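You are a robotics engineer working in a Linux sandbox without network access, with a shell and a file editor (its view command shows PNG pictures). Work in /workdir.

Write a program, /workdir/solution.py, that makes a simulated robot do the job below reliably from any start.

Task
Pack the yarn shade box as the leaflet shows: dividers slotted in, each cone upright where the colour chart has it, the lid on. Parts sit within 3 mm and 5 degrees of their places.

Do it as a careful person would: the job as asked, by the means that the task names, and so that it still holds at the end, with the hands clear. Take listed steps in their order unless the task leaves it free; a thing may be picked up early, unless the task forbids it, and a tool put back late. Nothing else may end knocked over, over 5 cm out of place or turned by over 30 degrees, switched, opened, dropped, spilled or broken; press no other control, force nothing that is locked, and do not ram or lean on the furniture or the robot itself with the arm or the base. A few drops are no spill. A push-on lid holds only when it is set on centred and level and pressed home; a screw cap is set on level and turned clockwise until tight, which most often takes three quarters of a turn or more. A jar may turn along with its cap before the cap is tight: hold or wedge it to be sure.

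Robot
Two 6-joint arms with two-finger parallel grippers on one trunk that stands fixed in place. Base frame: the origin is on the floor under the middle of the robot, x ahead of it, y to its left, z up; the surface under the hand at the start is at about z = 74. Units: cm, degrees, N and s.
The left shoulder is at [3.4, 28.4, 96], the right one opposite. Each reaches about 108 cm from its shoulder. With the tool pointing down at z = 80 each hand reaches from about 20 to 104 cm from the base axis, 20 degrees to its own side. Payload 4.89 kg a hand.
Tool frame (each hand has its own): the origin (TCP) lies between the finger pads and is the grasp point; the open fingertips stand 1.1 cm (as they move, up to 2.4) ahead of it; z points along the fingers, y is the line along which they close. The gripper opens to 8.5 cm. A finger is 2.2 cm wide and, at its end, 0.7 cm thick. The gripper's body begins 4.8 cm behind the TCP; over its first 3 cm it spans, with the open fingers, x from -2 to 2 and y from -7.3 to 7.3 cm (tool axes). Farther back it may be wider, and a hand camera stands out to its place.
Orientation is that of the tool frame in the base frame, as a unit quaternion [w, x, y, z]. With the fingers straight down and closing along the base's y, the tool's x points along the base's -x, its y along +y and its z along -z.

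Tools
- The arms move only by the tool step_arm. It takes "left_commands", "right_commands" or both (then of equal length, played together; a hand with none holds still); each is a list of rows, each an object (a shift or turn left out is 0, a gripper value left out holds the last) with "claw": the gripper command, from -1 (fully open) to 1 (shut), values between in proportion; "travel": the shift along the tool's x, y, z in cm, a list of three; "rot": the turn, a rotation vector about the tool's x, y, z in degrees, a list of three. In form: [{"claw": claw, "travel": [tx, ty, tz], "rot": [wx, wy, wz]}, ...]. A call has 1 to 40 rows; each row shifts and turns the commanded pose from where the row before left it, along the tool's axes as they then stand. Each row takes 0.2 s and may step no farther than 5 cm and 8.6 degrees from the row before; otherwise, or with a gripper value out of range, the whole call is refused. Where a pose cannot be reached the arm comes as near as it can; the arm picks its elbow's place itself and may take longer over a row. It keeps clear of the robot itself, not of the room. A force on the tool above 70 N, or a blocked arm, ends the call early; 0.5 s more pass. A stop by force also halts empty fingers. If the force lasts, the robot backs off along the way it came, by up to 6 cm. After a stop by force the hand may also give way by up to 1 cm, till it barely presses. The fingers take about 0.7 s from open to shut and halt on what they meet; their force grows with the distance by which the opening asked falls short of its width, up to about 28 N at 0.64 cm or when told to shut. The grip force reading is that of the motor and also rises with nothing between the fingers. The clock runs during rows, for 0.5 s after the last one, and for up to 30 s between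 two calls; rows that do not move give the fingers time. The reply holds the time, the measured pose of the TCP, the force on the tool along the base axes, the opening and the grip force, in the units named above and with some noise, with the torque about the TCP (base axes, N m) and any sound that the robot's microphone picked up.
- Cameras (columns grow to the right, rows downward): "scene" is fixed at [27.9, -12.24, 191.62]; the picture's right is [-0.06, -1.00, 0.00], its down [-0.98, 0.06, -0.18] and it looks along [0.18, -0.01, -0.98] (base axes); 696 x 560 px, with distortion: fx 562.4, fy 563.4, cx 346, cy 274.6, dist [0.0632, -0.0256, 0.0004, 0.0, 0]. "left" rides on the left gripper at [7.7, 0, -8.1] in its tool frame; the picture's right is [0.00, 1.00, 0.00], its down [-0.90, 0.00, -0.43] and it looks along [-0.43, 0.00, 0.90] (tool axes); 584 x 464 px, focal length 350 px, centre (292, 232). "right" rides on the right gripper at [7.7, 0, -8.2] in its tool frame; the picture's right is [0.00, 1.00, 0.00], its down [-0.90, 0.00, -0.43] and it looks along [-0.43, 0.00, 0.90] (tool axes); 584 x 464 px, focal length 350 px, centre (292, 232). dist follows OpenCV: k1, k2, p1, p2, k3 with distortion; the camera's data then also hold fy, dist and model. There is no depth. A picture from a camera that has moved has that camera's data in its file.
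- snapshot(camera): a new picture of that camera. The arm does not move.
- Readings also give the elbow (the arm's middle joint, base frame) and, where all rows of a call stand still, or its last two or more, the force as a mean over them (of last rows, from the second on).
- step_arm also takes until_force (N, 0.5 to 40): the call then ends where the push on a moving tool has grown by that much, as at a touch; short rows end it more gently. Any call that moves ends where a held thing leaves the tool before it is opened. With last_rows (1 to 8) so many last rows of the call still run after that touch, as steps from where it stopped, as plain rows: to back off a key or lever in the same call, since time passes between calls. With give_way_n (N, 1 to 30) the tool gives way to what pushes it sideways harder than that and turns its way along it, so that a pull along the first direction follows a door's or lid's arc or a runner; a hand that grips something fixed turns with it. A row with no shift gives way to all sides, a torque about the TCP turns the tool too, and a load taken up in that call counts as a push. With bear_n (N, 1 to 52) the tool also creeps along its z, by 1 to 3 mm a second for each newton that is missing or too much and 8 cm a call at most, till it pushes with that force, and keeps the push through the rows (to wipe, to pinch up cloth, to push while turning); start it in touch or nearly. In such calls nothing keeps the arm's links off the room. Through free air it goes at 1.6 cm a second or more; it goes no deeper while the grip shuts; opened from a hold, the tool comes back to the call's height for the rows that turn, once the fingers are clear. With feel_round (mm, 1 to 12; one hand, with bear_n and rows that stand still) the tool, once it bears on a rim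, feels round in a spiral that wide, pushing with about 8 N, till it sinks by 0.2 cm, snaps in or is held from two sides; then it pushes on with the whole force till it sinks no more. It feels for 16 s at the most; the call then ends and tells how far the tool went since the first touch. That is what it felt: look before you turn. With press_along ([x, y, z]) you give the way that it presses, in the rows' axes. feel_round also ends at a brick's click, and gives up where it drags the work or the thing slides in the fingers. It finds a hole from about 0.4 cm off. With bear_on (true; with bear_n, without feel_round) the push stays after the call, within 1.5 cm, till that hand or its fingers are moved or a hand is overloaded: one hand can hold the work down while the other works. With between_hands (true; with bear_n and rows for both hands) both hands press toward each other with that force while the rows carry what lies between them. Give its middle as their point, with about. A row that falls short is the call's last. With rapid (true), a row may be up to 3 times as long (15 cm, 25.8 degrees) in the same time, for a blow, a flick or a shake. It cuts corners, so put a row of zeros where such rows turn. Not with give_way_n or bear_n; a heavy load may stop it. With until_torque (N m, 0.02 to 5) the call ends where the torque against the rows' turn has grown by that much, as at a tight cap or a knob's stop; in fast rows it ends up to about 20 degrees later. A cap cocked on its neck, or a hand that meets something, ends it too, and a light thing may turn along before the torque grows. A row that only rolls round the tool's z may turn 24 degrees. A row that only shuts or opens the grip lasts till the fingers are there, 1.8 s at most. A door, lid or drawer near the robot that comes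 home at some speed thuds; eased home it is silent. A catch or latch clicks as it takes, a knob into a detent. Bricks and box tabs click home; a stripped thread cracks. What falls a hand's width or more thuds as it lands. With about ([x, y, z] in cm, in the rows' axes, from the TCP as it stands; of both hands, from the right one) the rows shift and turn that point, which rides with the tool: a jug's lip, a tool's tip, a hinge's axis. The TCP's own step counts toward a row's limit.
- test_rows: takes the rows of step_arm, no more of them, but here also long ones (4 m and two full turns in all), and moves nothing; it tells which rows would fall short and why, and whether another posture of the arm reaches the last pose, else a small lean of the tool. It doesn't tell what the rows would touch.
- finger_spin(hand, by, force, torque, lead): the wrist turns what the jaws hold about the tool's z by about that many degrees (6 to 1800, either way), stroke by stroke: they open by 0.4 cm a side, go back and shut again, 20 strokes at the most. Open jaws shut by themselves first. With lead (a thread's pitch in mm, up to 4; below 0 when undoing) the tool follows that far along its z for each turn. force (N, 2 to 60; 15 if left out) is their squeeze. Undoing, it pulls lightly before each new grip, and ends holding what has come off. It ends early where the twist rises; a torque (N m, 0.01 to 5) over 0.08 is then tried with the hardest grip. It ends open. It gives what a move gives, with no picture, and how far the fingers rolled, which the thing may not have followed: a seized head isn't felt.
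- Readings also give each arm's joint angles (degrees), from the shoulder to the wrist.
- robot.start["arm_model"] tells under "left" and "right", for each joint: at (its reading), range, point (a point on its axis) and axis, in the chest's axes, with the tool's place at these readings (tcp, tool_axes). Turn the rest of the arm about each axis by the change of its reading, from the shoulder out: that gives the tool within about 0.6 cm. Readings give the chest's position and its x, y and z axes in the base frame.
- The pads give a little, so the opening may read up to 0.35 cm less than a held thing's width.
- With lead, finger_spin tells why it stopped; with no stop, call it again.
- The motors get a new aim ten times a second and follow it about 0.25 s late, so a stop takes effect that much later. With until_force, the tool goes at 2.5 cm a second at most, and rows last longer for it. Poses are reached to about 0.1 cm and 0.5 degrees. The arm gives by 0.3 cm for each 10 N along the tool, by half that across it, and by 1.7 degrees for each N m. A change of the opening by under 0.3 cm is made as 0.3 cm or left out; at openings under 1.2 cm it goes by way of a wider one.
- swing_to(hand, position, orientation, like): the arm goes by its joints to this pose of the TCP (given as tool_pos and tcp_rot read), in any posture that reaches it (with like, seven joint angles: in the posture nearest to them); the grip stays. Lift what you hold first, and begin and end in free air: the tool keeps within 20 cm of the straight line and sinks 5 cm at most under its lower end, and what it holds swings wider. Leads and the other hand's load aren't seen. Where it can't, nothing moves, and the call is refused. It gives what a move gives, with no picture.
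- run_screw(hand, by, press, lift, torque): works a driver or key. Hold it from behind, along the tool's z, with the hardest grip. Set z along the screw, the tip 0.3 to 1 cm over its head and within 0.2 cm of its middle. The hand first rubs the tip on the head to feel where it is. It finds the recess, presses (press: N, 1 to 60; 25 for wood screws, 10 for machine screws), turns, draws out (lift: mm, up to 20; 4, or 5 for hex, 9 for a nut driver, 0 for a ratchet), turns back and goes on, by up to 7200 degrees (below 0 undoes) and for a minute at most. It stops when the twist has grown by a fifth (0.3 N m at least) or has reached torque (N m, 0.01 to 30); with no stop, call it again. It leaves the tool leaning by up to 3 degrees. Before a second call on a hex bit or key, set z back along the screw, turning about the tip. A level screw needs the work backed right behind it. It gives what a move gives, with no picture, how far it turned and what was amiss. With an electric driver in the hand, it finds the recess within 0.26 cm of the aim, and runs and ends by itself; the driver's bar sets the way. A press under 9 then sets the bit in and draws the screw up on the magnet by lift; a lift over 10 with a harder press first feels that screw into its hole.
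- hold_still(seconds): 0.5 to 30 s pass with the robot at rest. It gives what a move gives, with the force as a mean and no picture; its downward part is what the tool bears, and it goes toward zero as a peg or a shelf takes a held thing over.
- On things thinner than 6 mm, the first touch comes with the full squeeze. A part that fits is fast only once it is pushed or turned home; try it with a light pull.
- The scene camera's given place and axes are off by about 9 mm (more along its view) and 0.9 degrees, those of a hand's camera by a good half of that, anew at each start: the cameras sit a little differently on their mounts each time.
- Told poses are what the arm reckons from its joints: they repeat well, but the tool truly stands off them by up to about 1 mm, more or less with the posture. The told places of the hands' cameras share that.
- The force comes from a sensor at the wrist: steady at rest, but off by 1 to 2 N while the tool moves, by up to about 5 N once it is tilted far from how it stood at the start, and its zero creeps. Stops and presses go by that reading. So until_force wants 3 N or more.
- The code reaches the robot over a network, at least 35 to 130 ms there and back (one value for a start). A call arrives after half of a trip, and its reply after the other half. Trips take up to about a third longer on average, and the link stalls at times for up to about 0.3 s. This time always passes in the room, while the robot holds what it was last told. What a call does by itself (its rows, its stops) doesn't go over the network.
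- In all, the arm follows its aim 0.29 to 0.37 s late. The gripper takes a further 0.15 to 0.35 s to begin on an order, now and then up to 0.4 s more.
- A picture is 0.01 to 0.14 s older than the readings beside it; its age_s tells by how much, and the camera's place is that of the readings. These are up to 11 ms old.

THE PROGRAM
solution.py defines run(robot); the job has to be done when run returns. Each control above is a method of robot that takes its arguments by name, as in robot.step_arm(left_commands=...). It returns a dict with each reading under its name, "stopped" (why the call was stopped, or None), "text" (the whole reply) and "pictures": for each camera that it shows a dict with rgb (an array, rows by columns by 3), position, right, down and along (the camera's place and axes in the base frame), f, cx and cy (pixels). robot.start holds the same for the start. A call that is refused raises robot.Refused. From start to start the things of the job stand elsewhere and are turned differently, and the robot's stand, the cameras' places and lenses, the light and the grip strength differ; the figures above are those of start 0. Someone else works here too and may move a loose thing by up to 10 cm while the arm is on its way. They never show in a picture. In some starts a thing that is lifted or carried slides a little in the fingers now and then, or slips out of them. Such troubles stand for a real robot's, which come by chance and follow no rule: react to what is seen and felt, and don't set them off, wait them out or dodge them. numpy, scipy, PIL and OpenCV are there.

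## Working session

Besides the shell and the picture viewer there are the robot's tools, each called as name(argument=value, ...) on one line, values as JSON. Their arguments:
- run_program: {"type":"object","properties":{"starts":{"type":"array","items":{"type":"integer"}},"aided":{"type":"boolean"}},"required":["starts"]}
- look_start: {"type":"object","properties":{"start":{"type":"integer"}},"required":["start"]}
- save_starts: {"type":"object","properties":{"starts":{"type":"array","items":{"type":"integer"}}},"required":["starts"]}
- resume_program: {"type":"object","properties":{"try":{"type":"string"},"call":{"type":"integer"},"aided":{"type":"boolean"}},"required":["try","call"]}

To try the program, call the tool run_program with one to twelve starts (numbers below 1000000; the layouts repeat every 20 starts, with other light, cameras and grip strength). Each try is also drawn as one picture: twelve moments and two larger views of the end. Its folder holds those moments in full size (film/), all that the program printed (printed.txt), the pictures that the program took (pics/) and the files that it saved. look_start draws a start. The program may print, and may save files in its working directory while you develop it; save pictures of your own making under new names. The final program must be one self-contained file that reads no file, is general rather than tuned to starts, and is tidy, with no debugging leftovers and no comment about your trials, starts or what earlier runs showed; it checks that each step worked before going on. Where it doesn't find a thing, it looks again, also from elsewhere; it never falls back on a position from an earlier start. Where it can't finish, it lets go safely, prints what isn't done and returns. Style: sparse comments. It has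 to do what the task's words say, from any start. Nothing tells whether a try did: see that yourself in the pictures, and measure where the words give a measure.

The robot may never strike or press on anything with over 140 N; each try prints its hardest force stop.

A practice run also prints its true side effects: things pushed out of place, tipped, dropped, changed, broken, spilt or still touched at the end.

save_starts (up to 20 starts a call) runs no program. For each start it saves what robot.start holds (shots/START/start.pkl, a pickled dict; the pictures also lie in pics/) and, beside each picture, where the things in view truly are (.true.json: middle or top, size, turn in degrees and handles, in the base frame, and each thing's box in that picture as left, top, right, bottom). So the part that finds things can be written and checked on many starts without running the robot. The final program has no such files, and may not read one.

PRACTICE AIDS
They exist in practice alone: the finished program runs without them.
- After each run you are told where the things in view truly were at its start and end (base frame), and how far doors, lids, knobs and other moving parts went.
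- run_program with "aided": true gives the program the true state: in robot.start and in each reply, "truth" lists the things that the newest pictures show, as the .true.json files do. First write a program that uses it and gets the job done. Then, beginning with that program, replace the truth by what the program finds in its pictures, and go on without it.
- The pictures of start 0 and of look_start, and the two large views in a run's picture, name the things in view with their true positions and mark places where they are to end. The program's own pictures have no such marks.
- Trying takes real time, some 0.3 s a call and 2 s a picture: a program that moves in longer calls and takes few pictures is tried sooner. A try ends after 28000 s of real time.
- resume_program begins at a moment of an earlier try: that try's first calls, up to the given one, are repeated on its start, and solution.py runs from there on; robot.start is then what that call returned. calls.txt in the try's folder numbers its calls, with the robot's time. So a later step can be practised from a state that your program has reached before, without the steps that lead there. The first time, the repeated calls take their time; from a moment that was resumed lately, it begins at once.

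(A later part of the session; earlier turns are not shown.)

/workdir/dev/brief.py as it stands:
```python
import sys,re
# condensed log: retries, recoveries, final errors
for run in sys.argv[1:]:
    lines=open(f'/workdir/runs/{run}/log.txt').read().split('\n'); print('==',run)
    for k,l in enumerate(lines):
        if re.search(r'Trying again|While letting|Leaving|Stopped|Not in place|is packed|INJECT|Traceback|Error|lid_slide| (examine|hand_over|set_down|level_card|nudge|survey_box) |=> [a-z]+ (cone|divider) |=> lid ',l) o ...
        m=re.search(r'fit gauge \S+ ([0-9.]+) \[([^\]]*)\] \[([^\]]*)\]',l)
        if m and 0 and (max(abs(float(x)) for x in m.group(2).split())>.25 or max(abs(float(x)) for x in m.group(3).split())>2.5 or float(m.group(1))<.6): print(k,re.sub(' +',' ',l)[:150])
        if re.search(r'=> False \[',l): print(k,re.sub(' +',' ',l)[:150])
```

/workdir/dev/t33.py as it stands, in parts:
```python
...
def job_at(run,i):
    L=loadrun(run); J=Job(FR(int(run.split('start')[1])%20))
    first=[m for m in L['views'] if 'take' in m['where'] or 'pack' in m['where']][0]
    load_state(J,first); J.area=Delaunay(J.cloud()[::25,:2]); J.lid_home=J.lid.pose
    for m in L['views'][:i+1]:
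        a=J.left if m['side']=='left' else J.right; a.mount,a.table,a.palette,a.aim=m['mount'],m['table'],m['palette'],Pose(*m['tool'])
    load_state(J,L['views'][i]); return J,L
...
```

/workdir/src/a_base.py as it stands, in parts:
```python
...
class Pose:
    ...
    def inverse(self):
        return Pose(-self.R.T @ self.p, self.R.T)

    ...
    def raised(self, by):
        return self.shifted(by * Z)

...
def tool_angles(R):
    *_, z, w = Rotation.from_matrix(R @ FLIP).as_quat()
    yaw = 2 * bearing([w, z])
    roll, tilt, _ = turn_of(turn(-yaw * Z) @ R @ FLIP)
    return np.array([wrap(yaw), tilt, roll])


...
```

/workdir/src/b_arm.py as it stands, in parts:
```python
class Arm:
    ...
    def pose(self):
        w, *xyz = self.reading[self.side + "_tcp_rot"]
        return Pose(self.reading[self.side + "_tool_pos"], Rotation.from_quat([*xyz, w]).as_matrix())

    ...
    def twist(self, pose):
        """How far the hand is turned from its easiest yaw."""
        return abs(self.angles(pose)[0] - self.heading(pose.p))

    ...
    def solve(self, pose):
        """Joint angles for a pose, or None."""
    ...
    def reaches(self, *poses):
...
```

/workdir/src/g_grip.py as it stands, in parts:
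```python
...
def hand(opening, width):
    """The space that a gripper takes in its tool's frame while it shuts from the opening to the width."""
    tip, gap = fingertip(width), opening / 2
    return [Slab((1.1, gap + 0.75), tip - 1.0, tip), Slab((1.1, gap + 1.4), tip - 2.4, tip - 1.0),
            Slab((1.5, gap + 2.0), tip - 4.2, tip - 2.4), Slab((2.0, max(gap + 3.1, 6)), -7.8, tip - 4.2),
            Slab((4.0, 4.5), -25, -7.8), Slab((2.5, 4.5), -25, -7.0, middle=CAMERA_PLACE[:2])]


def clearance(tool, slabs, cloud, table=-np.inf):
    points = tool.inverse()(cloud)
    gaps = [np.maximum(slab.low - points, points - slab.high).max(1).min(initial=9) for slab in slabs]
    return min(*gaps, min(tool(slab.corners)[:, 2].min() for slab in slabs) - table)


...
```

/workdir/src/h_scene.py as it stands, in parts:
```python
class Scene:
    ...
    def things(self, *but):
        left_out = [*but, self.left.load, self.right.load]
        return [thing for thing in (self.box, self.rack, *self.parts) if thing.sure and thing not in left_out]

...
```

run_program(starts=[20,23,24,27,28,29,30,31])

```text
start 20: the program ran to its end; ended at 778 s after 440 calls; force stops 0; side effects: none; picture: runs/025_start20/film.png
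truly, at the start (base frame, cm): shade box middle [59.3, -5.9, 76.2], turned -112.0 degrees; long divider middle [44.8, -34.7, 76.4], turned -91.0 degrees; long divider middle [47.8, -34.7, 76.4], turned -91.0 degrees; short divider middle [35.8, -34.5, 76.4], turned -91.0 degrees; short divider middle [38.8, -34.6, 76.4], turned -91.0 degrees; short divider middle [41.8, -34.6, 76.4], turned -91.0 degrees; sample cone middle [60.8, 27.5, 77.0], turned 13.0 degrees; sample cone middle [65.1, 20.5, 77.0], turned 109.0 degrees; sample cone middle [69.7, 29.9, 77.0], turned 127.0 degrees; sample cone middle [43.9, 35.5, 77.0], turned 120.0 degrees; sample cone middle [36.5, 17.3, 77.0], turned -157.0 degrees; sample cone middle [36.6, -3.8, 77.0], turned 83.0 degrees; sample cone middle [39.6, 3.9, 77.0], turned -167.0 degrees; sample cone middle [55.9, 17.9, 77.0], turned -26.0 degrees; sample cone middle [44.2, 17.7, 77.0], turned -75.0 degrees; sample cone middle [68.4, 40.5, 77.0], turned 131.0 degrees
truly, at the end (base frame, cm): shade box middle [59.2, -6.1, 76.2], turned -112.0 degrees; long divider middle [61.8, -7.3, 76.6], turned 68.0 degrees; long divider middle [56.5, -5.1, 76.6], turned 68.0 degrees; short divider middle [61.3, -0.9, 76.6], turned -23.0 degrees; short divider middle [59.1, -6.2, 76.6], turned -22.0 degrees; short divider middle [57.1, -11.5, 76.6], turned -22.0 degrees; sample cone middle [67.7, -0.3, 77.8], turned 21.0 degrees; sample cone middle [65.6, -5.6, 77.8], turned 102.0 degrees; sample cone middle [63.5, -10.9, 77.8], turned 89.0 degrees; sample cone middle [61.2, -16.2, 77.8], turned 53.0 degrees; sample cone middle [60.3, -3.5, 77.8], turned 105.0 degrees; sample cone middle [58.1, -8.7, 77.8], turned -174.0 degrees; sample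 cone middle [56.1, -14.0, 77.8], turned -3.0 degrees; sample cone middle [57.2, 3.9, 77.8], turned -127.0 degrees; sample cone middle [55.0, -1.3, 77.8], turned 79.0 degrees; sample cone middle [52.9, -6.6, 77.8], turned 120.0 degrees
0 retries; The box is packed.

start 23: the program ran to its end; ended at 843 s after 467 calls; force stops 0; side effects: none; picture: runs/025_start23/film.png
truly, at the start (base frame, cm): shade box middle [60.1, -8.0, 76.2], turned -90.0 degrees; long divider middle [51.6, -37.2, 76.4], turned -91.0 degrees; long divider middle [54.6, -37.3, 76.4], turned -91.0 degrees; short divider middle [42.6, -37.0, 76.4], turned -91.0 degrees; short divider middle [45.6, -37.1, 76.4], turned -91.0 degrees; short divider middle [48.6, -37.2, 76.4], turned -91.0 degrees; sample cone middle [58.0, 40.9, 77.0], turned -96.0 degrees; sample cone middle [54.6, 13.4, 77.0], turned 151.0 degrees; sample cone middle [65.3, 18.1, 77.0], turned -53.0 degrees; sample cone middle [53.4, 31.5, 77.0], turned -104.0 degrees; sample cone middle [80.7, 42.0, 77.0], turned -122.0 degrees; sample cone middle [75.9, 4.3, 77.0], turned 156.0 degrees; sample cone middle [63.3, 25.1, 77.0], turned -95.0 degrees; sample cone middle [42.8, 6.2, 77.0], turned -175.0 degrees; sample cone middle [47.9, 23.0, 77.0], turned 151.0 degrees; sample cone middle [77.7, 13.4, 77.0], turned -9.0 degrees
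truly, at the end (base frame, cm): shade box middle [60.4, -8.8, 76.2], turned -89.0 degrees; long divider middle [63.3, -8.7, 76.6], turned 91.0 degrees; long divider middle [57.6, -8.9, 76.6], turned 91.0 degrees; short divider middle [60.4, -8.8, 76.6], turned 2.0 degrees; short divider middle [60.5, -14.5, 76.6], turned 1.0 degrees; sample cone middle [66.2, -11.5, 77.8], turned -66.0 degrees; sample cone middle [66.4, -17.2, 77.8], turned -148.0 degrees; sample cone middle [60.4, -5.9, 77.8], turned 142.0 degrees; sample cone middle [60.5, -11.7, 77.8], turned -124.0 degrees; sample cone middle [60.7, -17.3, 77.8], turned -115.0 degrees; sample cone middle [54.7, -6.1, 77.8], turned -22.0 degrees; sample cone middle [54.9, -11.8, 77.8], turned -64.0 degrees; sample cone middle [55.0, -17.6, 77.8], turned 32.0 degrees; box lid middle [60.5, -8.8, 79.3], turned -89.0 degrees; strip rack middle [48.5, -37.2, 74.8], turned -91.0 degrees
2 retries; The box is packed.

start 24: the program ran to its end; ended at 808 s after 439 calls; force stops 0; side effects: none; picture: runs/025_start24/film.png
truly, at the start (base frame, cm): shade box middle [65.6, -0.6, 76.2], turned -42.0 degrees; long divider middle [60.2, -34.2, 76.4], turned -76.0 degrees; long divider middle [63.1, -33.4, 76.4], turned -76.0 degrees; short divider middle [51.5, -36.4, 76.4], turned -76.0 degrees; short divider middle [54.4, -35.7, 76.4], turned -76.0 degrees; short divider middle [57.3, -34.9, 76.4], turned -76.0 degrees; sample cone middle [77.9, 25.5, 77.0], turned -125.0 degrees; sample cone middle [60.4, 34.0, 77.0], turned -167.0 degrees; sample cone middle [86.9, 20.3, 77.0], turned -100.0 degrees; sample cone middle [60.0, 22.7, 77.0], turned -22.0 degrees; sample cone middle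 [88.6, 40.9, 77.0], turned -155.0 degrees; sample cone middle [85.8, 1.8, 77.0], turned -35.0 degrees; sample cone middle [55.4, 41.3, 77.0], turned 89.0 degrees; sample cone middle [79.3, 43.3, 77.0], turned 8.0 degrees; sample cone middle [72.3, 39.1, 77.0], turned 163.0 degrees; sample cone middle [69.1, 52.4, 77.0], turned -174.0 degrees
truly, at the end (base frame, cm): shade box middle [65.6, -0.4, 76.2], turned -42.0 degrees; long divider middle [67.5, 1.8, 76.6], turned -42.0 degrees; long divider middle [63.7, -2.5, 76.6], turned -42.0 degrees; short divider middle [65.6, -0.3, 76.6], turned 48.0 degrees; short divider middle [69.9, -4.2, 76.6], turned 48.0 degrees; sample cone middle [67.3, 5.7, 77.8], turned 151.0 degrees; sample cone middle [71.5, 1.9, 77.8], turned -97.0 degrees; sample cone middle [75.8, -1.9, 77.8], turned -49.0 degrees; sample cone middle [63.5, 1.5, 77.8], turned -47.0 degrees; sample cone middle [67.8, -2.3, 77.8], turned 79.0 degrees; sample cone middle [72.0, -6.1, 77.8], turned -29.0 degrees; sample cone middle [59.7, -2.7, 77.8], turned 144.0 degrees; sample cone middle [63.9, -6.5, 77.8], turned -72.0 degrees; sample cone middle [68.2, -10.4, 77.8], turned -175.0 degrees; box lid middle [65.6, -0.3, 79.3], turned -43.0 degrees; strip rack middle [57.3, -34.9, 74.8], turned -76.0 degrees
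2 retries; The box is packed.

start 27: the program ran to its end; ended at 766 s after 413 calls; force stops 0; side effects: none; picture: runs/025_start27/film.png
truly, at the start (base frame, cm): shade box middle [60.8, 5.2, 76.2], turned -96.0 degrees; long divider middle [50.6, -25.1, 76.4], turned -74.0 degrees; long divider middle [53.5, -24.3, 76.4], turned -74.0 degrees; short divider middle [42.0, -27.5, 76.4], turned -74.0 degrees; short divider middle [44.9, -26.7, 76.4], turned -74.0 degrees; short divider middle [47.8, -25.9, 76.4], turned -74.0 degrees; sample cone middle [69.7, 40.9, 77.0], turned 133.0 degrees; sample cone middle [43.3, 7.7, 77.0], turned 52.0 degrees; sample cone middle [65.5, 23.3, 77.0], turned 52.0 degrees; sample cone middle [42.6, 35.3, 77.0], turned -101.0 degrees; sample cone middle [60.5, 47.8, 77.0], turned -111.0 degrees; sample cone middle [50.1, 34.5, 77.0], turned -74.0 degrees; sample cone middle [71.7, 32.2, 77.0], turned 58.0 degrees; sample cone middle [43.1, 46.8, 77.0], turned 78.0 degrees; sample cone middle [61.5, 40.5, 77.0], turned 21.0 degrees; sample cone middle [53.6, 27.5, 77.0], turned 148.0 degrees
truly, at the end (base frame, cm): shade box middle [60.5, 5.2, 76.2], turned -96.0 degrees; long divider middle [63.3, 4.8, 76.6], turned 84.0 degrees; long divider middle [57.6, 5.5, 76.6], turned 84.0 degrees; short divider middle [60.4, 5.2, 76.6], turned -6.0 degrees; short divider middle [59.9, -0.5, 76.6], turned -6.0 degrees; sample cone middle [65.8, 1.7, 77.8], turned 31.0 degrees; sample cone middle [65.3, -3.9, 77.8], turned -166.0 degrees; sample cone middle [60.8, 8.0, 77.8], turned -95.0 degrees; sample cone middle [60.2, 2.3, 77.8], turned 37.0 degrees; sample cone middle [59.6, -3.3, 77.8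], turned 73.0 degrees; sample cone middle [55.1, 8.6, 77.8], turned 127.0 degrees; sample cone middle [54.5, 2.9, 77.8], turned -51.0 degrees; sample cone middle [53.9, -2.8, 77.8], turned -51.0 degrees; box lid middle [60.4, 5.2, 79.3], turned -95.0 degrees; strip rack middle [47.7, -25.9, 74.8], turned -74.0 degrees
0 retries; The box is packed.

start 28: the program ran to its end; ended at 769 s after 411 calls; force stops 0; side effects: none; picture: runs/025_start28/film.png
truly, at the start (base frame, cm): shade box middle [59.8, -7.2, 76.2], turned -97.0 degrees; long divider middle [54.9, -40.2, 76.4], turned -103.0 degrees; long divider middle [57.8, -40.9, 76.4], turned -103.0 degrees; short divider middle [46.2, -38.1, 76.4], turned -103.0 degrees; short divider middle [49.1, -38.8, 76.4], turned -103.0 degrees; short divider middle [52.0, -39.5, 76.4], turned -103.0 degrees; sample cone middle [45.8, 11.4, 77.0], turned 52.0 degrees; sample cone middle [50.9, 45.2, 77.0], turned 123.0 degrees; sample cone middle [78.3, -3.5, 77.0], turned 128.0 degrees; sample cone middle [72.7, 14.0, 77.0], turned -91.0 degrees; sample cone middle [79.9, 23.3, 77.0], turned -101.0 degrees; sample cone middle [72.9, 28.7, 77.0], turned -80.0 degrees; sample cone middle [71.1, 46.4, 77.0], turned -116.0 degrees; sample cone middle [66.7, 10.5, 77.0], turned -91.0 degrees; sample cone middle [57.2, 32.5, 77.0], turned 148.0 degrees; sample cone middle [54.2, 17.7, 77.0], turned -143.0 degrees
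truly, at the end (base frame, cm): shade box middle [59.7, -7.4, 76.2], turned -97.0 degrees; long divider middle [62.5, -7.7, 76.6], turned 83.0 degrees; long divider middle [56.9, -7.0, 76.6], turned -97.0 degrees; short divider middle [59.7, -7.4, 76.6], turned -7.0 degrees; short divider middle [59.0, -13.0, 76.6], turned 173.0 degrees; sample cone middle [65.0, -10.9, 77.8], turned 121.0 degrees; sample cone middle [64.3, -16.6, 77.8], turned -113.0 degrees; sample cone middle [60.0, -4.6, 77.8], turned -116.0 degrees; sample cone middle [59.3, -10.3, 77.8], turned -167.0 degrees; sample cone middle [58.7, -15.9, 77.8], turned -53.0 degrees; sample cone middle [54.3, -3.9, 77.8], turned -165.0 degrees; sample cone middle [53.7, -9.6, 77.8], turned 164.0 degrees; sample cone middle [53.0, -15.3, 77.8], turned 105.0 degrees; box lid middle [59.7, -7.3, 79.3], turned 83.0 degrees; strip rack middle [52.0, -39.5, 74.8], turned -103.0 degrees
0 retries; The box is packed.

start 29: the program ran to its end; ended at 755 s after 407 calls; force stops 0; side effects: none; picture: runs/025_start29/film.png
truly, at the start (base frame, cm): shade box middle [69.8, 2.1, 76.2], turned -97.0 degrees; long divider middle [60.8, -30.4, 76.4], turned -99.0 degrees; long divider middle [63.8, -30.8, 76.4], turned -99.0 degrees; short divider middle [51.9, -29.0, 76.4], turned -99.0 degrees; short divider middle [54.9, -29.5, 76.4], turned -99.0 degrees; short divider middle [57.8, -29.9, 76.4], turned -99.0 degrees; sample cone middle [68.6, 42.3, 77.0], turned 6.0 degrees; sample cone middle [80.2, 29.6, 77.0], turned -4.0 degrees; sample cone middle [62.7, 26.1, 77.0], turned 124.0 degrees; sample cone middle [50.6, 7.9, 77.0], turned 161.0 degrees; sample cone middle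 [53.4, 46.6, 77.0], turned -94.0 degrees; sample cone middle [53.6, -12.8, 77.0], turned 145.0 degrees; sample cone middle [51.8, 39.1, 77.0], turned 136.0 degrees; sample cone middle [62.8, 35.5, 77.0], turned 159.0 degrees; sample cone middle [52.5, 17.8, 77.0], turned 134.0 degrees; sample cone middle [70.6, 21.1, 77.0], turned -137.0 degrees
truly, at the end (base frame, cm): shade box middle [69.8, 2.0, 76.2], turned -97.0 degrees; long divider middle [72.6, 1.6, 76.6], turned -97.0 degrees; long divider middle [67.0, 2.3, 76.6], turned -97.0 degrees; short divider middle [70.5, 7.7, 76.6], turned 173.0 degrees; short divider middle [69.8, 1.9, 76.6], turned 173.0 degrees; short divider middle [69.1, -3.7, 76.6], turned 173.0 degrees; sample cone middle [76.4, 9.9, 77.8], turned 14.0 degrees; sample cone middle [75.8, 4.1, 77.8], turned -27.0 degrees; sample cone middle [75.1, -1.5, 77.8], turned 102.0 degrees; sample cone middle [74.5, -7.2, 77.8], turned 154.0 degrees; sample cone middle [70.2, 4.7, 77.8], turned 168.0 degrees; sample cone middle [69.5, -0.9, 77.8], turned 99.0 degrees; sample cone middle [68.8, -6.5, 77.8], turned -177.0 degrees; sample cone middle [65.2, 11.2, 77.8], turned 98.0 degrees; sample cone middle [64.5, 5.5, 77.8], turned -159.0 degrees; sample cone middle [63.8, -0.2, 77.8], turned -158.0 degrees
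0 retries; The box is packed.

start 30: the program ran to its end; ended at 744 s after 398 calls; force stops 0; side effects: none; picture: runs/025_start30/film.png
truly, at the start (base frame, cm): shade box middle [65.7, -5.2, 76.2], turned 8.0 degrees; long divider middle [57.8, -31.0, 76.4], turned -92.0 degrees; long divider middle [60.8, -31.1, 76.4], turned -92.0 degrees; short divider middle [48.8, -30.6, 76.4], turned -92.0 degrees; short divider middle [51.8, -30.7, 76.4], turned -92.0 degrees; short divider middle [54.8, -30.9, 76.4], turned -92.0 degrees; sample cone middle [69.2, 20.6, 77.0], turned 147.0 degrees; sample cone middle [60.3, 26.6, 77.0], turned 123.0 degrees; sample cone middle [58.0, 10.6, 77.0], turned -13.0 degrees; sample cone middle [52.5, 36.0, 77.0], turned 49.0 degrees; sample cone middle [63.9, 52.1, 77.0], turned -78.0 degrees; sample cone middle [73.2, 33.8, 77.0], turned -85.0 degrees; sample cone middle [48.8, 26.6, 77.0], turned 114.0 degrees; sample cone middle [72.7, 40.9, 77.0], turned 123.0 degrees; sample cone middle [49.9, 45.5, 77.0], turned 33.0 degrees; sample cone middle [82.6, 16.8, 77.0], turned 30.0 degrees
truly, at the end (base frame, cm): shade box middle [65.5, -5.5, 76.2], turned 8.0 degrees; long divider middle [65.1, -2.7, 76.6], turned -172.0 degrees; long divider middle [65.9, -8.4, 76.6], turned -172.0 degrees; short divider middle [59.8, -6.3, 76.6], turned -82.0 degrees; short divider middle [65.5, -5.6, 76.6], turned -82.0 degrees; short divider middle [71.2, -4.7, 76.6], turned -82.0 degrees; sample cone middle [67.5, 0.5, 77.8], turned -64.0 degrees; sample cone middle [73.1, 1.4, 77.8], turned 58.0 degrees; sample cone middle [62.7, -5.9, 77.8], turned -121.0 degrees; sample cone middle [68.4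, -5.1, 77.8], turned 77.0 degrees; sample cone middle [74.0, -4.3, 77.8], turned -5.0 degrees; sample cone middle [57.8, -12.4, 77.8], turned 10.0 degrees; sample cone middle [63.5, -11.6, 77.8], turned 53.0 degrees; sample cone middle [69.1, -10.8, 77.8], turned 138.0 degrees; sample cone middle [74.8, -10.0, 77.8], turned -118.0 degrees; box lid middle [65.5, -5.6, 79.3], turned -172.0 degrees
0 retries; The box is packed.

start 31: the program ran to its end; ended at 972 s after 490 calls; force stops 0; side effects: none; picture: runs/025_start31/film.png
truly, at the start (base frame, cm): shade box middle [64.9, -11.0, 76.2], turned 109.0 degrees; long divider middle [61.7, -42.5, 76.4], turned -79.0 degrees; long divider middle [64.6, -42.0, 76.4], turned -79.0 degrees; short divider middle [52.8, -44.2, 76.4], turned -79.0 degrees; short divider middle [55.8, -43.7, 76.4], turned -79.0 degrees; short divider middle [58.7, -43.1, 76.4], turned -79.0 degrees; sample cone middle [86.6, 8.4, 77.0], turned -72.0 degrees; sample cone middle [59.0, 31.6, 77.0], turned 145.0 degrees; sample cone middle [81.4, 18.4, 77.0], turned -122.0 degrees; sample cone middle [52.5, 8.8, 77.0], turned 42.0 degrees; sample cone middle [75.4, 33.1, 77.0], turned -76.0 degrees; sample cone middle [62.2, 24.0, 77.0], turned 166.0 degrees; sample cone middle [68.8, 25.8, 77.0], turned 95.0 degrees; sample cone middle [51.6, 22.6, 77.0], turned -165.0 degrees; sample cone middle [71.3, 43.4, 77.0], turned -130.0 degrees; sample cone middle [67.6, 15.7, 77.0], turned 4.0 degrees
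truly, at the end (base frame, cm): shade box middle [65.0, -10.8, 76.2], turned 109.0 degrees; long divider middle [62.4, -11.7, 76.6], turned -71.0 degrees; long divider middle [67.8, -9.9, 76.6], turned -71.0 degrees; short divider middle [66.8, -16.2, 76.6], turned 19.0 degrees; short divider middle [65.0, -10.9, 76.6], turned 19.0 degrees; short divider middle [63.3, -5.4, 76.6], turned 19.0 degrees; sample cone middle [62.4, -20.8, 77.8], turned -143.0 degrees; sample cone middle [60.6, -15.3, 77.8], turned 148.0 degrees; sample cone middle [58.7, -9.9, 77.8], turned -144.0 degrees; sample cone middle [56.9, -4.5, 77.8], turned 30.0 degrees; sample cone middle [67.8, -18.9, 77.8], turned -28.0 degrees; sample cone middle [66.0, -13.4, 77.8], turned 140.0 degrees; sample cone middle [64.2, -8.1, 77.8], turned 69.0 degrees; sample cone middle [62.2, -2.8, 77.8], turned -176.0 degrees; sample cone middle [72.2, 39.0, 77.0], turned -131.0 degrees; sample cone middle [85.4, -1.3, 77.0], turned 99.0 degrees
15 retries; Not in place: brown cone, grey cone, black cone, white cone, lid
```

```bash
cd /workdir && python3 dev/brief.py 025_start23 025_start24 025_start31 | cut -c1-200 | head -120
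```

```text
== 025_start23
1  3.4 survey_box left
6  39.7 survey_box right
108  205.5 level_card right P[ 0. -2.85 4.4 ][ 0. 0. 180.]
296  420.2 !! left ['move', 'travel'] ['stopped in row 10 (left hand): the held thing left the tool; the commanded pose is now the measured one'] [60.01 30.3 88.48] 0.0 [-0.4, 1.1, -0.5] [-0.14, -0.06
297 Trying again: the red cone slipped out
336  465.1 !! left ['move', 'travel'] ['stopped in row 6 (left hand): the held thing left the tool; the commanded pose is now the measured one'] [54.81 12.76 88.56] 0.0 [-0.1, 0.4, -0.4] [-0.08, -0.05
337 Trying again: the orange cone slipped out
665  809.2 lid_slide P[ 0.03 0.07 -0.68][ 0.4 -0.2 -1.2]
678  824.1 examine right [60.5 -8.8 77. ] lid
682  838.1 => lid True (array([60.45, -8.83, 79.25]), 'up', array([0., 0., 1.]), 'yaw 91') None
687 The box is packed.
== 025_start24
1  3.8 survey_box left
6  44.2 survey_box right
192  307.6 !! right ['move', 'travel'] ['stopped in row 8 (right hand): the held thing left the tool; the commanded pose is now the measured one'] [ 58. -32.24 86.5 ] 0.0 [-0.3, 0.1, 0.7] [-0.01, -0.0
193 Trying again: the short divider slipped out
197  308.5 examine right [ 58.3 -32.8 77. ] short divider
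216  321.8 => short divider True (array([ 57.29, -34.92, 76.41]), 'up', array([0., 0., 1.]), 'yaw 104') None
459  590.1 !! left ['move', 'travel'] ['stopped in row 11 (left hand): the held thing left the tool; the commanded pose is now the measured one'] [76.84 26.69 88.63] 0.0 [0.6, 0.0, 0.0] [-0.02, 0.1, 0
460 Trying again: the pink cone slipped out
644  772.9 lid_slide P[ 0.01 0.02 -0.64][0.1 0. 0.4]
657  788.1 examine right [65.5 -0.3 77. ] lid
661  802.3 => lid True (array([65.52, -0.35, 79.26]), 'up', array([0., 0., 1.]), 'yaw 137') None
666 The box is packed.
== 025_start31
1  3.1 survey_box left
6  40.5 survey_box right
290  417.1 !! left ['move', 'travel'] ['stopped in row 10 (left hand): the held thing left the tool; the commanded pose is now the measured one'] [74.43 9.65 88.61] 0.0 [1.1, -0.1, -0.2] [0.04, 0.15, 
291 Trying again: the yellow cone slipped out
450 Trying again: the brown cone cannot be put in with this grip
452  604.7 set_down left
470 Trying again: the brown cone cannot be put in with this grip
472  632.2 set_down left
490 Trying again: the brown cone cannot be put in with this grip
492  660.3 set_down left
510 Trying again: the brown cone cannot be put in with this grip
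512  687.5 set_down left
530 Trying again: the brown cone cannot be put in with this grip
532  715.0 set_down left
550 Trying again: the brown cone cannot be put in with this grip
552  743.0 set_down left
570 Trying again: the brown cone cannot be put in with this grip
572  771.1 set_down left
590 Trying again: the brown cone cannot be put in with this grip
592  798.6 set_down left
610 Trying again: the brown cone cannot be put in with this grip
612  826.4 set_down left
630 Trying again: the brown cone cannot be put in with this grip
632  854.7 set_down left
650 Trying again: the brown cone cannot be put in with this grip
652  882.2 set_down left
670 Trying again: the brown cone cannot be put in with this grip
672  910.3 set_down left
690 Trying again: the brown cone cannot be put in with this grip
692  937.7 set_down left
710 Trying again: the brown cone cannot be put in with this grip
712  965.4 set_down left
715  967.9 !! left ['move', 'travel'] ['stopped in row 6 (left hand): the held thing left the tool; the commanded pose is now the measured one'] [71.93 38.96 88.59] 0.0 [0.3, -0.6, 0.5] [0.11, 0.06, 0
716 While letting go: the brown cone slipped out
717 Stopped: a step kept failing
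719 Not in place: brown cone, grey cone, black cone, white cone, lid
```

View /workdir/runs/025_start31/film.png

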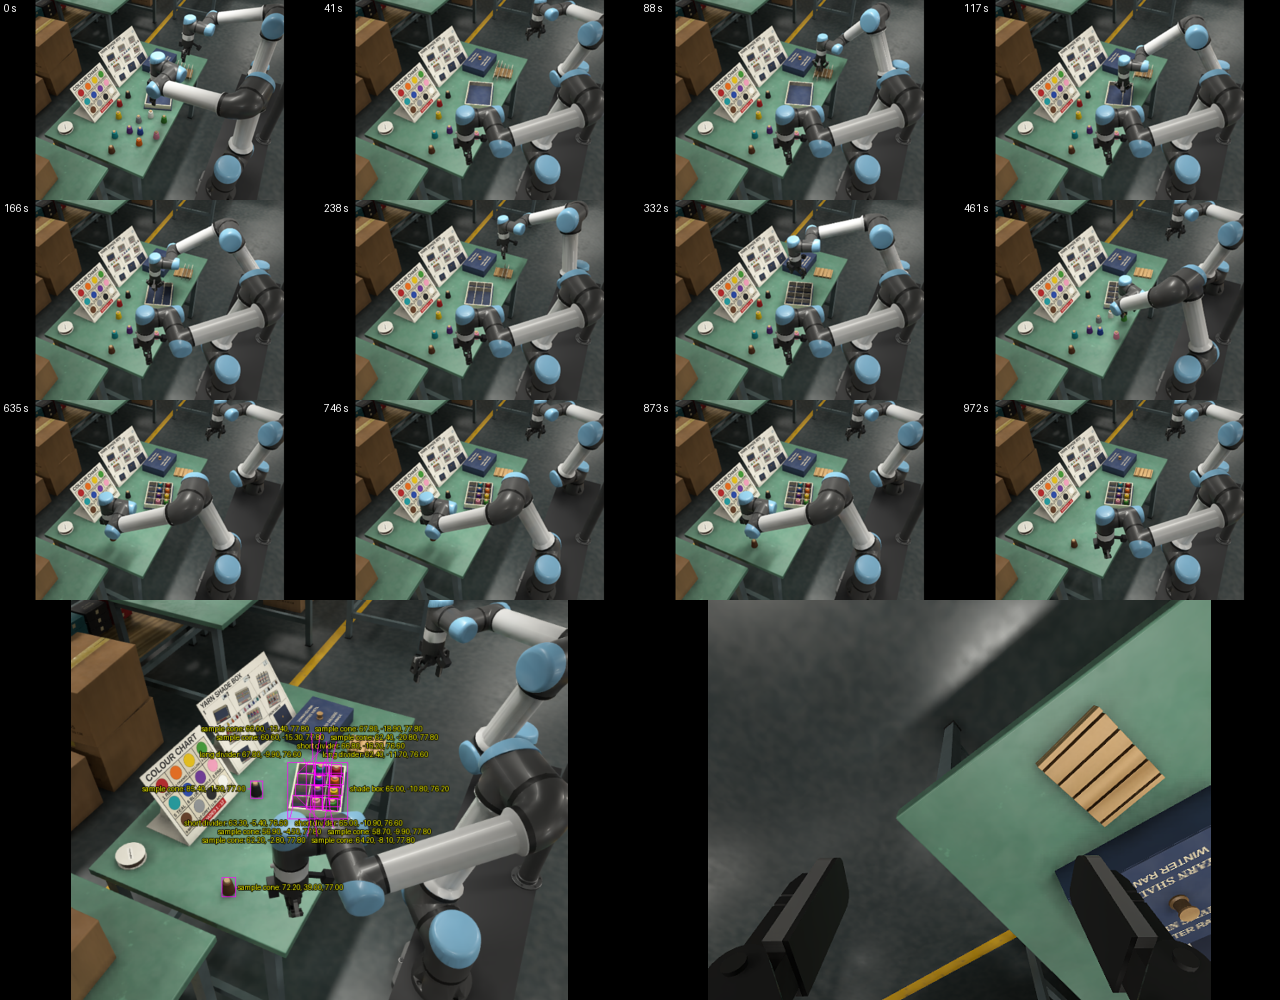

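```bash
cd /workdir && sed -n 425,475p runs/025_start31/log.txt | cut -c1-220; cat dev/t33.py | head -40
```

```text
 576.3         => weight -0.08 pink cone
 576.3     put_cone left P[8.55 0.   6.8 ][0. 0. 0.]
 580.9       fit track_box [v80] 1.00 [-0.01  0.01  0.  ] [ 0.  0. -0.] [ 65.02 -10.82  74.02]
 580.9       fit gauge [v80] 0.87 [ 0.07 -0.04 -0.02] [0.6 0.6 0. ] 
 580.9       fit gauge [v80] 0.61 [-0.1   0.03  0.6 ] [-0.1 -0.9  0. ] 
 580.9       fit gauge [v80] 0.44 [-0.62  0.22  1.08] [-2.3 -6.9  0. ] 
 580.9       fit gauge [v80] 0.35 [-0.19  0.26  1.6 ] [-2.7 -2.   0. ] 
 587.5       !! left ['move', 'feel'] ['TOUCH'] [62.26 -2.8  80.99] 3.12 [0.5, -0.4, 0.8] [0.07, 0.11, 0.02]
 591.7       fit track_box [v81] 1.00 [-0.01 -0.01  0.  ] [ 0.  0. -0.] [ 65.04 -10.82  74.02]
 591.7       fit refit [v81] 0.81 [-0.05 -0.1   0.  ] [0. 0. 0.] [62.25 -2.8  80.82]
 591.7       fit refit [v81] 0.79 [-0.05 -0.1   0.  ] [0. 0. 0.] [62.25 -2.8  80.82]
 591.7   pack pink cone
 591.7     in_place pink cone P[8.55 0.   6.8 ][0. 0. 0.]
 591.7       => True [-0.06  0.09  0.  ] None []
 591.7   pack brown cone
 591.7     in_place brown cone P[-8.55 -5.7   6.8 ][0. 0. 0.]
 591.7     take brown cone
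 591.7       seize Plan(0.0 left brown cone open 4.7 w 3.0 at [0.  0.  0.3] ang [15.  0.  0.])
 595.7         fit refit [v82] 1.00 [0.04 0.07 0.  ] [0. 0. 0.] [71.31 43.38 80.02]
 595.7         fit refit [v82] 1.00 [0.04 0.07 0.  ] [0. 0. 0.] [71.31 43.38 80.02]
 600.3         fit refit [v83] 0.91 [ 0.01 -0.04  0.  ] [0. 0. 0.] [71.32 43.35 80.02]
 600.3         fit refit [v83] 0.90 [ 0.01 -0.04  0.  ] [0. 0. 0.] [71.32 43.35 80.02]
 602.3       hoist left 2
 604.7         .. left ['move', 'feel'] [] [71.36 43.39 82.29] 3.08 [0.66, -0.05, -0.61] [0.02, 0.08, 0.01]
 604.7         => weight 1.03 brown cone
 604.7     put_cone left P[-8.55 -5.7   6.8 ][0. 0. 0.]
Trying again: the brown cone cannot be put in with this grip
 604.7   withdraw
 604.7     set_down left
 604.7       free_spot left
 604.7         => P[72.08 39.02 80.32][  23.5 -178.4    0. ]
 607.8       lower left P[72.08 39.02 80.32][  23.5 -178.4    0. ]
 613.0         !! left ['move', 'feel'] ['TOUCH'] [72.12 38.98 80.36] 3.08 [1.1, -0.4, 0.7] [0.09, 0.11, 0.02]
 617.2   pack brown cone
 617.2     hunt brown cone
 620.4     in_place brown cone P[-8.55 -5.7   6.8 ][0. 0. 0.]
 620.4     take brown cone
 620.4       seize Plan(0.1 left brown cone open 4.7 w 3.0 at [0.  0.  0.3] ang [15.  0.  0.])
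 623.4         fit refit [v85] 0.99 [-0.02 -0.02  0.  ] [0. 0. 0.] [72.03 38.88 80.02]
 623.4         fit refit [v85] 0.99 [-0.02 -0.02  0.  ] [0. 0. 0.] [72.03 38.88 80.02]
 628.0         fit refit [v86] 0.89 [0.03 0.03 0.  ] [0. 0. 0.] [72.06 38.91 80.02]
 628.0         fit refit [v86] 0.89 [0.03 0.03 0.  ] [0. 0. 0.] [72.06 38.91 80.02]
 629.8       hoist left 2
 632.2         .. left ['move', 'feel'] [] [72.09 38.92 82.27] 3.08 [0.37, -0.27, -0.1] [0.07, 0.07, 0.0]
 632.2         => weight 0.29 brown cone
 632.2     put_cone left P[-8.55 -5.7   6.8 ][0. 0. 0.]
Trying again: the brown cone cannot be put in with this grip
 632.2   withdraw
 632.2     set_down left
 632.2       free_spot left
 632.2         => P[72.06 39.02 80.25][  23.5 -178.4    0. ]
from t30 import *
class FR:
    class Refused(Exception): pass
    def __init__(s,n): s.start=pickle.load(open(f'/workdir/shots/{n}/start.pkl','rb'))
def job_at(run,i):
    L=loadrun(run); J=Job(FR(int(run.split('start')[1])%20))
    first=[m for m in L['views'] if 'take' in m['where'] or 'pack' in m['where']][0]
    load_state(J,first); J.area=Delaunay(J.cloud()[::25,:2]); J.lid_home=J.lid.pose
    for m in L['views'][:i+1]:
        a=J.left if m['side']=='left' else J.right; a.mount,a.table,a.palette,a.aim=m['mount'],m['table'],m['palette'],Pose(*m['tool'])
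    load_state(J,L['views'][i]); return J,L
if __name__=='__main__':
    J,L=job_at('015_start7',36); arm=J.right; part=J.cards[1] if not J.cards[1].packed else J.cards[0]
    g=[g for g in part.grips if np.allclose(g.start.p.round(1),[5.5,-2.4,-1.8],atol=.11)][0]
    arm.load,arm.held=part,g.seat.inverse(); arm.aim=part.pose@g.seat; arm.reading=dict(arm.reading,right_grip_width=3.6)
    cloud=J.cloud(); stance=Pose(R=tool_axes(0,0,30)); load=(stance@arm.held)(part.skin(1.5)[:,:3]); tree=cKDTree(cloud[:,:2]); n=[0]*4
    for x,y,yaw in product(range(36,73,3),range(-48,49,3),range(-90,91,30)):
        pose=flat((x,y,arm.table-load[:,2].min()),yaw); pts=pose(load)[:,:2]; room=tree.query(pts,distance_upper_bound=7)[0].min()
        if room>1.5:
            n[0]+=1
            if (J.area.find_simplex(pts)>=0).all():
                n[1]+=1; tool=pose@stance
                if clearance(tool,hand(4.8,3.6),cloud)>1:
                    n[2]+=1; n[3]+=arm.reaches(tool,tool.raised(10),hover_for(arm,tool))
    print(n, J.area.points[J.area.convex_hull[:,0]].round(0).tolist(), J.lid.pose.p)
```

```bash
cd /workdir/dev && cat t30.py | head -30; cat > t40.py <<'EOF'
from t33 import *
np.set_printoptions(suppress=True,precision=2,linewidth=200)
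J,L=job_at('025_start31',83); arm=J.left; part=J.cones[8]
g=[g for g in part.grips if g.cost==0][1]
arm.load,arm.held=part,g.seat.inverse(); arm.aim=part.pose@g.seat; arm.reading=dict(arm.reading,left_grip_width=3.08)
print([(t.name,t.pose.p) for t in J.things()])
place=part.place
cloud, slabs = J.cloud(), hand(arm.opening + 1.2, arm.opening)
for twin in map(place.spun, part.spins):
    tool=J.box.pose@twin@arm.held.inverse()
    print(tool.p, tool_angles(tool.R), round(clearance(tool,slabs,cloud),2), arm.solve(tool), arm.reaches(tool), arm.reaches(tool.raised(8.5)), round(arm.twist(tool)))
print(arm.ranges)
EOF
python3 t40.py
```

```text
from lib import *
def scene_at(m):
    S=Scene.__new__(Scene); S.box,S.rack,S.lid=new_box(),Thing("rack", Slab((5, 6.8), 0, 1.6)),Lid()
    S.cards=[Card(l,0,0) for l in (LONG,LONG,SHORT,SHORT,SHORT)]; S.cones=[Cone(s) for s in range(12)]; S.parts=[*S.cards,*S.cones,S.lid]
    class A: load=None
    S.left=S.right=A; S.rng=np.random.default_rng(0)
    return S
def load_state(S,m):
    for t,(n,sure,packed,p) in zip((S.box,S.rack,*S.parts),m['things']): t.sure,t.packed,t.pose=sure,packed,p and Pose(*p)
if __name__=='__main__':
  S=scene_at(None)
  for run in sys.argv[1:]:
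    L=loadrun(run); out=[]
    for i,m in enumerate(L['views'][:-1]):
        if m['where'][0]=='put_cone' and m['opening']>3.8:
            load_state(S,m); v=getview(L,i)
            c=min(S.cones,key=lambda c:np.linalg.norm(c.pose.p-v.tool.p))
            S.track_box(v); c.pose=S.box.pose@c.place
            model=unhidden(c.crown,S.cloud(c))
            fs=[fit([v],model,c.pose,c.slack,(f,3,2),True) for f in (3,12)]
            tr=[t for t in m['truth'] or [] if 'cone' in t['name']]
            t=min(tr,key=lambda t:np.linalg.norm(t['centre']-c.centre))
            p,s=max(fs,key=lambda f:f[1])
            out.append('%s %.2f/%.2f e%.2f'%(c.name[:4],fs[0][1],fs[1][1],np.linalg.norm((p.p-t['centre'])[:2])))
    print(run,'; '.join(out))Traceback (most recent call last):
  File "/workdir/dev/t40.py", line 3, in <module>
    J,L=job_at('025_start31',83); arm=J.left; part=J.cones[8]
        ~~~~~~^^^^^^^^^^^^^^^^^^
  File "/workdir/dev/t33.py", line 6, in job_at
    L=loadrun(run); J=Job(FR(int(run.split('start')[1])%20))
  File "/workdir/dev/lib.py", line 22, in loadrun
    L=pickle.load(open(d+'/log.pkl','rb'))
                  ~~~~^^^^^^^^^^^^^^^^^^^
FileNotFoundError: [Errno 2] No such file or directory: 'runs/025_start31/log.pkl'
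```

```bash
cd /workdir && python3 dev/t40.py
```

```text
[('box', array([ 65.04, -10.82,  74.02])), ('rack', array([ 58.72, -43.07,  73.95])), ('long divider', array([ 62.35, -11.72,  78.42])), ('long divider', array([67.76, -9.9 , 78.42])), ('short divider', array([ 66.86, -16.27,  78.42])), ('short divider', array([ 65.06, -10.88,  78.42])), ('short divider', array([63.22, -5.41, 78.42])), ('red cone', array([ 62.41, -20.82,  80.82])), ('orange cone', array([ 60.6 , -15.32,  80.82])), ('yellow cone', array([58.72, -9.97, 80.82])), ('green cone', array([56.87, -4.52, 80.82])), ('teal cone', array([ 67.78, -18.95,  80.82])), ('blue cone', array([ 65.97, -13.46,  80.82])), ('purple cone', array([64.17, -8.15, 80.82])), ('pink cone', array([62.25, -2.8 , 80.82])), ('grey cone', array([67.68, 15.7 , 80.02])), ('black cone', array([85.32, -1.35, 80.02])), ('white cone', array([62.43,  8.38, 80.02])), ('lid', array([ 80.03, -44.62,  73.95]))]
[ 73.16 -17.11  81.07] [123.55   0.     0.  ] 0.3 [ 32.73  69.12  29.54  98.66  90.   156.28] True False 157
[ 73.16 -17.11  81.07] [138.55   0.     0.  ] 0.3 [ 32.73  69.12  29.54  98.66  90.   171.28] False False 172
[ 73.16 -17.11  81.07] [153.55   0.     0.  ] 0.3 [  32.73   69.12   29.54   98.66   90.   -173.72] False False 173
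[ 73.16 -17.11  81.07] [168.55   0.     0.  ] 0.3 [  32.73   69.12   29.54   98.66   90.   -158.72] True False 158
[ 73.16 -17.11  81.07] [-176.45    0.      0.  ] 0.3 [  32.73   69.12   29.54   98.66   90.   -143.72] True False 143
[ 73.16 -17.11  81.07] [-161.45    0.      0.  ] 0.3 [  32.73   69.12   29.54   98.66   90.   -128.72] True False 128
[ 73.16 -17.11  81.07] [-146.45    0.      0.  ] 0.3 [  32.73   69.12   29.54   98.66   90.   -113.72] True False 113
[ 73.16 -17.11  81.07] [-131.45    0.      0.  ] 0.3 [ 32.73  69.12  29.54  98.66  90.   -98.72] True False 98
[ 73.16 -17.11  81.07] [-116.45    0.      0.  ] 0.3 [ 32.73  69.12  29.54  98.66  90.   -83.72] True False 83
[ 73.16 -17.11  81.07] [-101.45    0.      0.  ] 0.3 [ 32.73  69.12  29.54  98.66  90.   -68.72] True False 68
[ 73.16 -17.11  81.07] [-86.45   0.     0.  ] 0.3 [ 32.73  69.12  29.54  98.66  90.   -53.72] True False 53
[ 73.16 -17.11  81.07] [-71.45   0.     0.  ] 0.3 [ 32.73  69.12  29.54  98.66  90.   -38.72] True False 38
[ 73.16 -17.11  81.07] [-56.45   0.     0.  ] 0.3 [ 32.73  69.12  29.54  98.66  90.   -23.72] True False 23
[ 73.16 -17.11  81.07] [-41.45   0.     0.  ] 0.3 [32.73 69.12 29.54 98.66 90.   -8.72] True False 8
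[ 73.16 -17.11  81.07] [-26.45   0.     0.  ] 0.3 [32.73 69.12 29.54 98.66 90.    6.28] True False 7
[ 73.16 -17.11  81.07] [-11.45   0.     0.  ] 0.3 [32.73 69.12 29.54 98.66 90.   21.28] True False 22
[ 73.16 -17.11  81.07] [3.55 0.   0.  ] 0.3 [32.73 69.12 29.54 98.66 90.   36.28] True False 37
[ 73.16 -17.11  81.07] [18.55  0.    0.  ] 0.3 [32.73 69.12 29.54 98.66 90.   51.28] True False 52
[ 73.16 -17.11  81.07] [33.55  0.    0.  ] 0.3 [32.73 69.12 29.54 98.66 90.   66.28] True False 67
[ 73.16 -17.11  81.07] [48.55  0.    0.  ] 0.3 [32.73 69.12 29.54 98.66 90.   81.28] True False 82
[ 73.16 -17.11  81.07] [63.55  0.    0.  ] 0.3 [32.73 69.12 29.54 98.66 90.   96.28] True False 97
[ 73.16 -17.11  81.07] [78.55  0.    0.  ] 0.3 [ 32.73  69.12  29.54  98.66  90.   111.28] True False 112
[ 73.16 -17.11  81.07] [93.55  0.    0.  ] 0.3 [ 32.73  69.12  29.54  98.66  90.   126.28] True False 127
[ 73.16 -17.11  81.07] [108.55   0.     0.  ] 0.3 [ 32.73  69.12  29.54  98.66  90.   141.28] True False 142
[[-170.  170.]
 [ -95.  112.]
 [   2.  164.]
 [ -66.  273.]
 [-170.  170.]
 [-175.  175.]]
```

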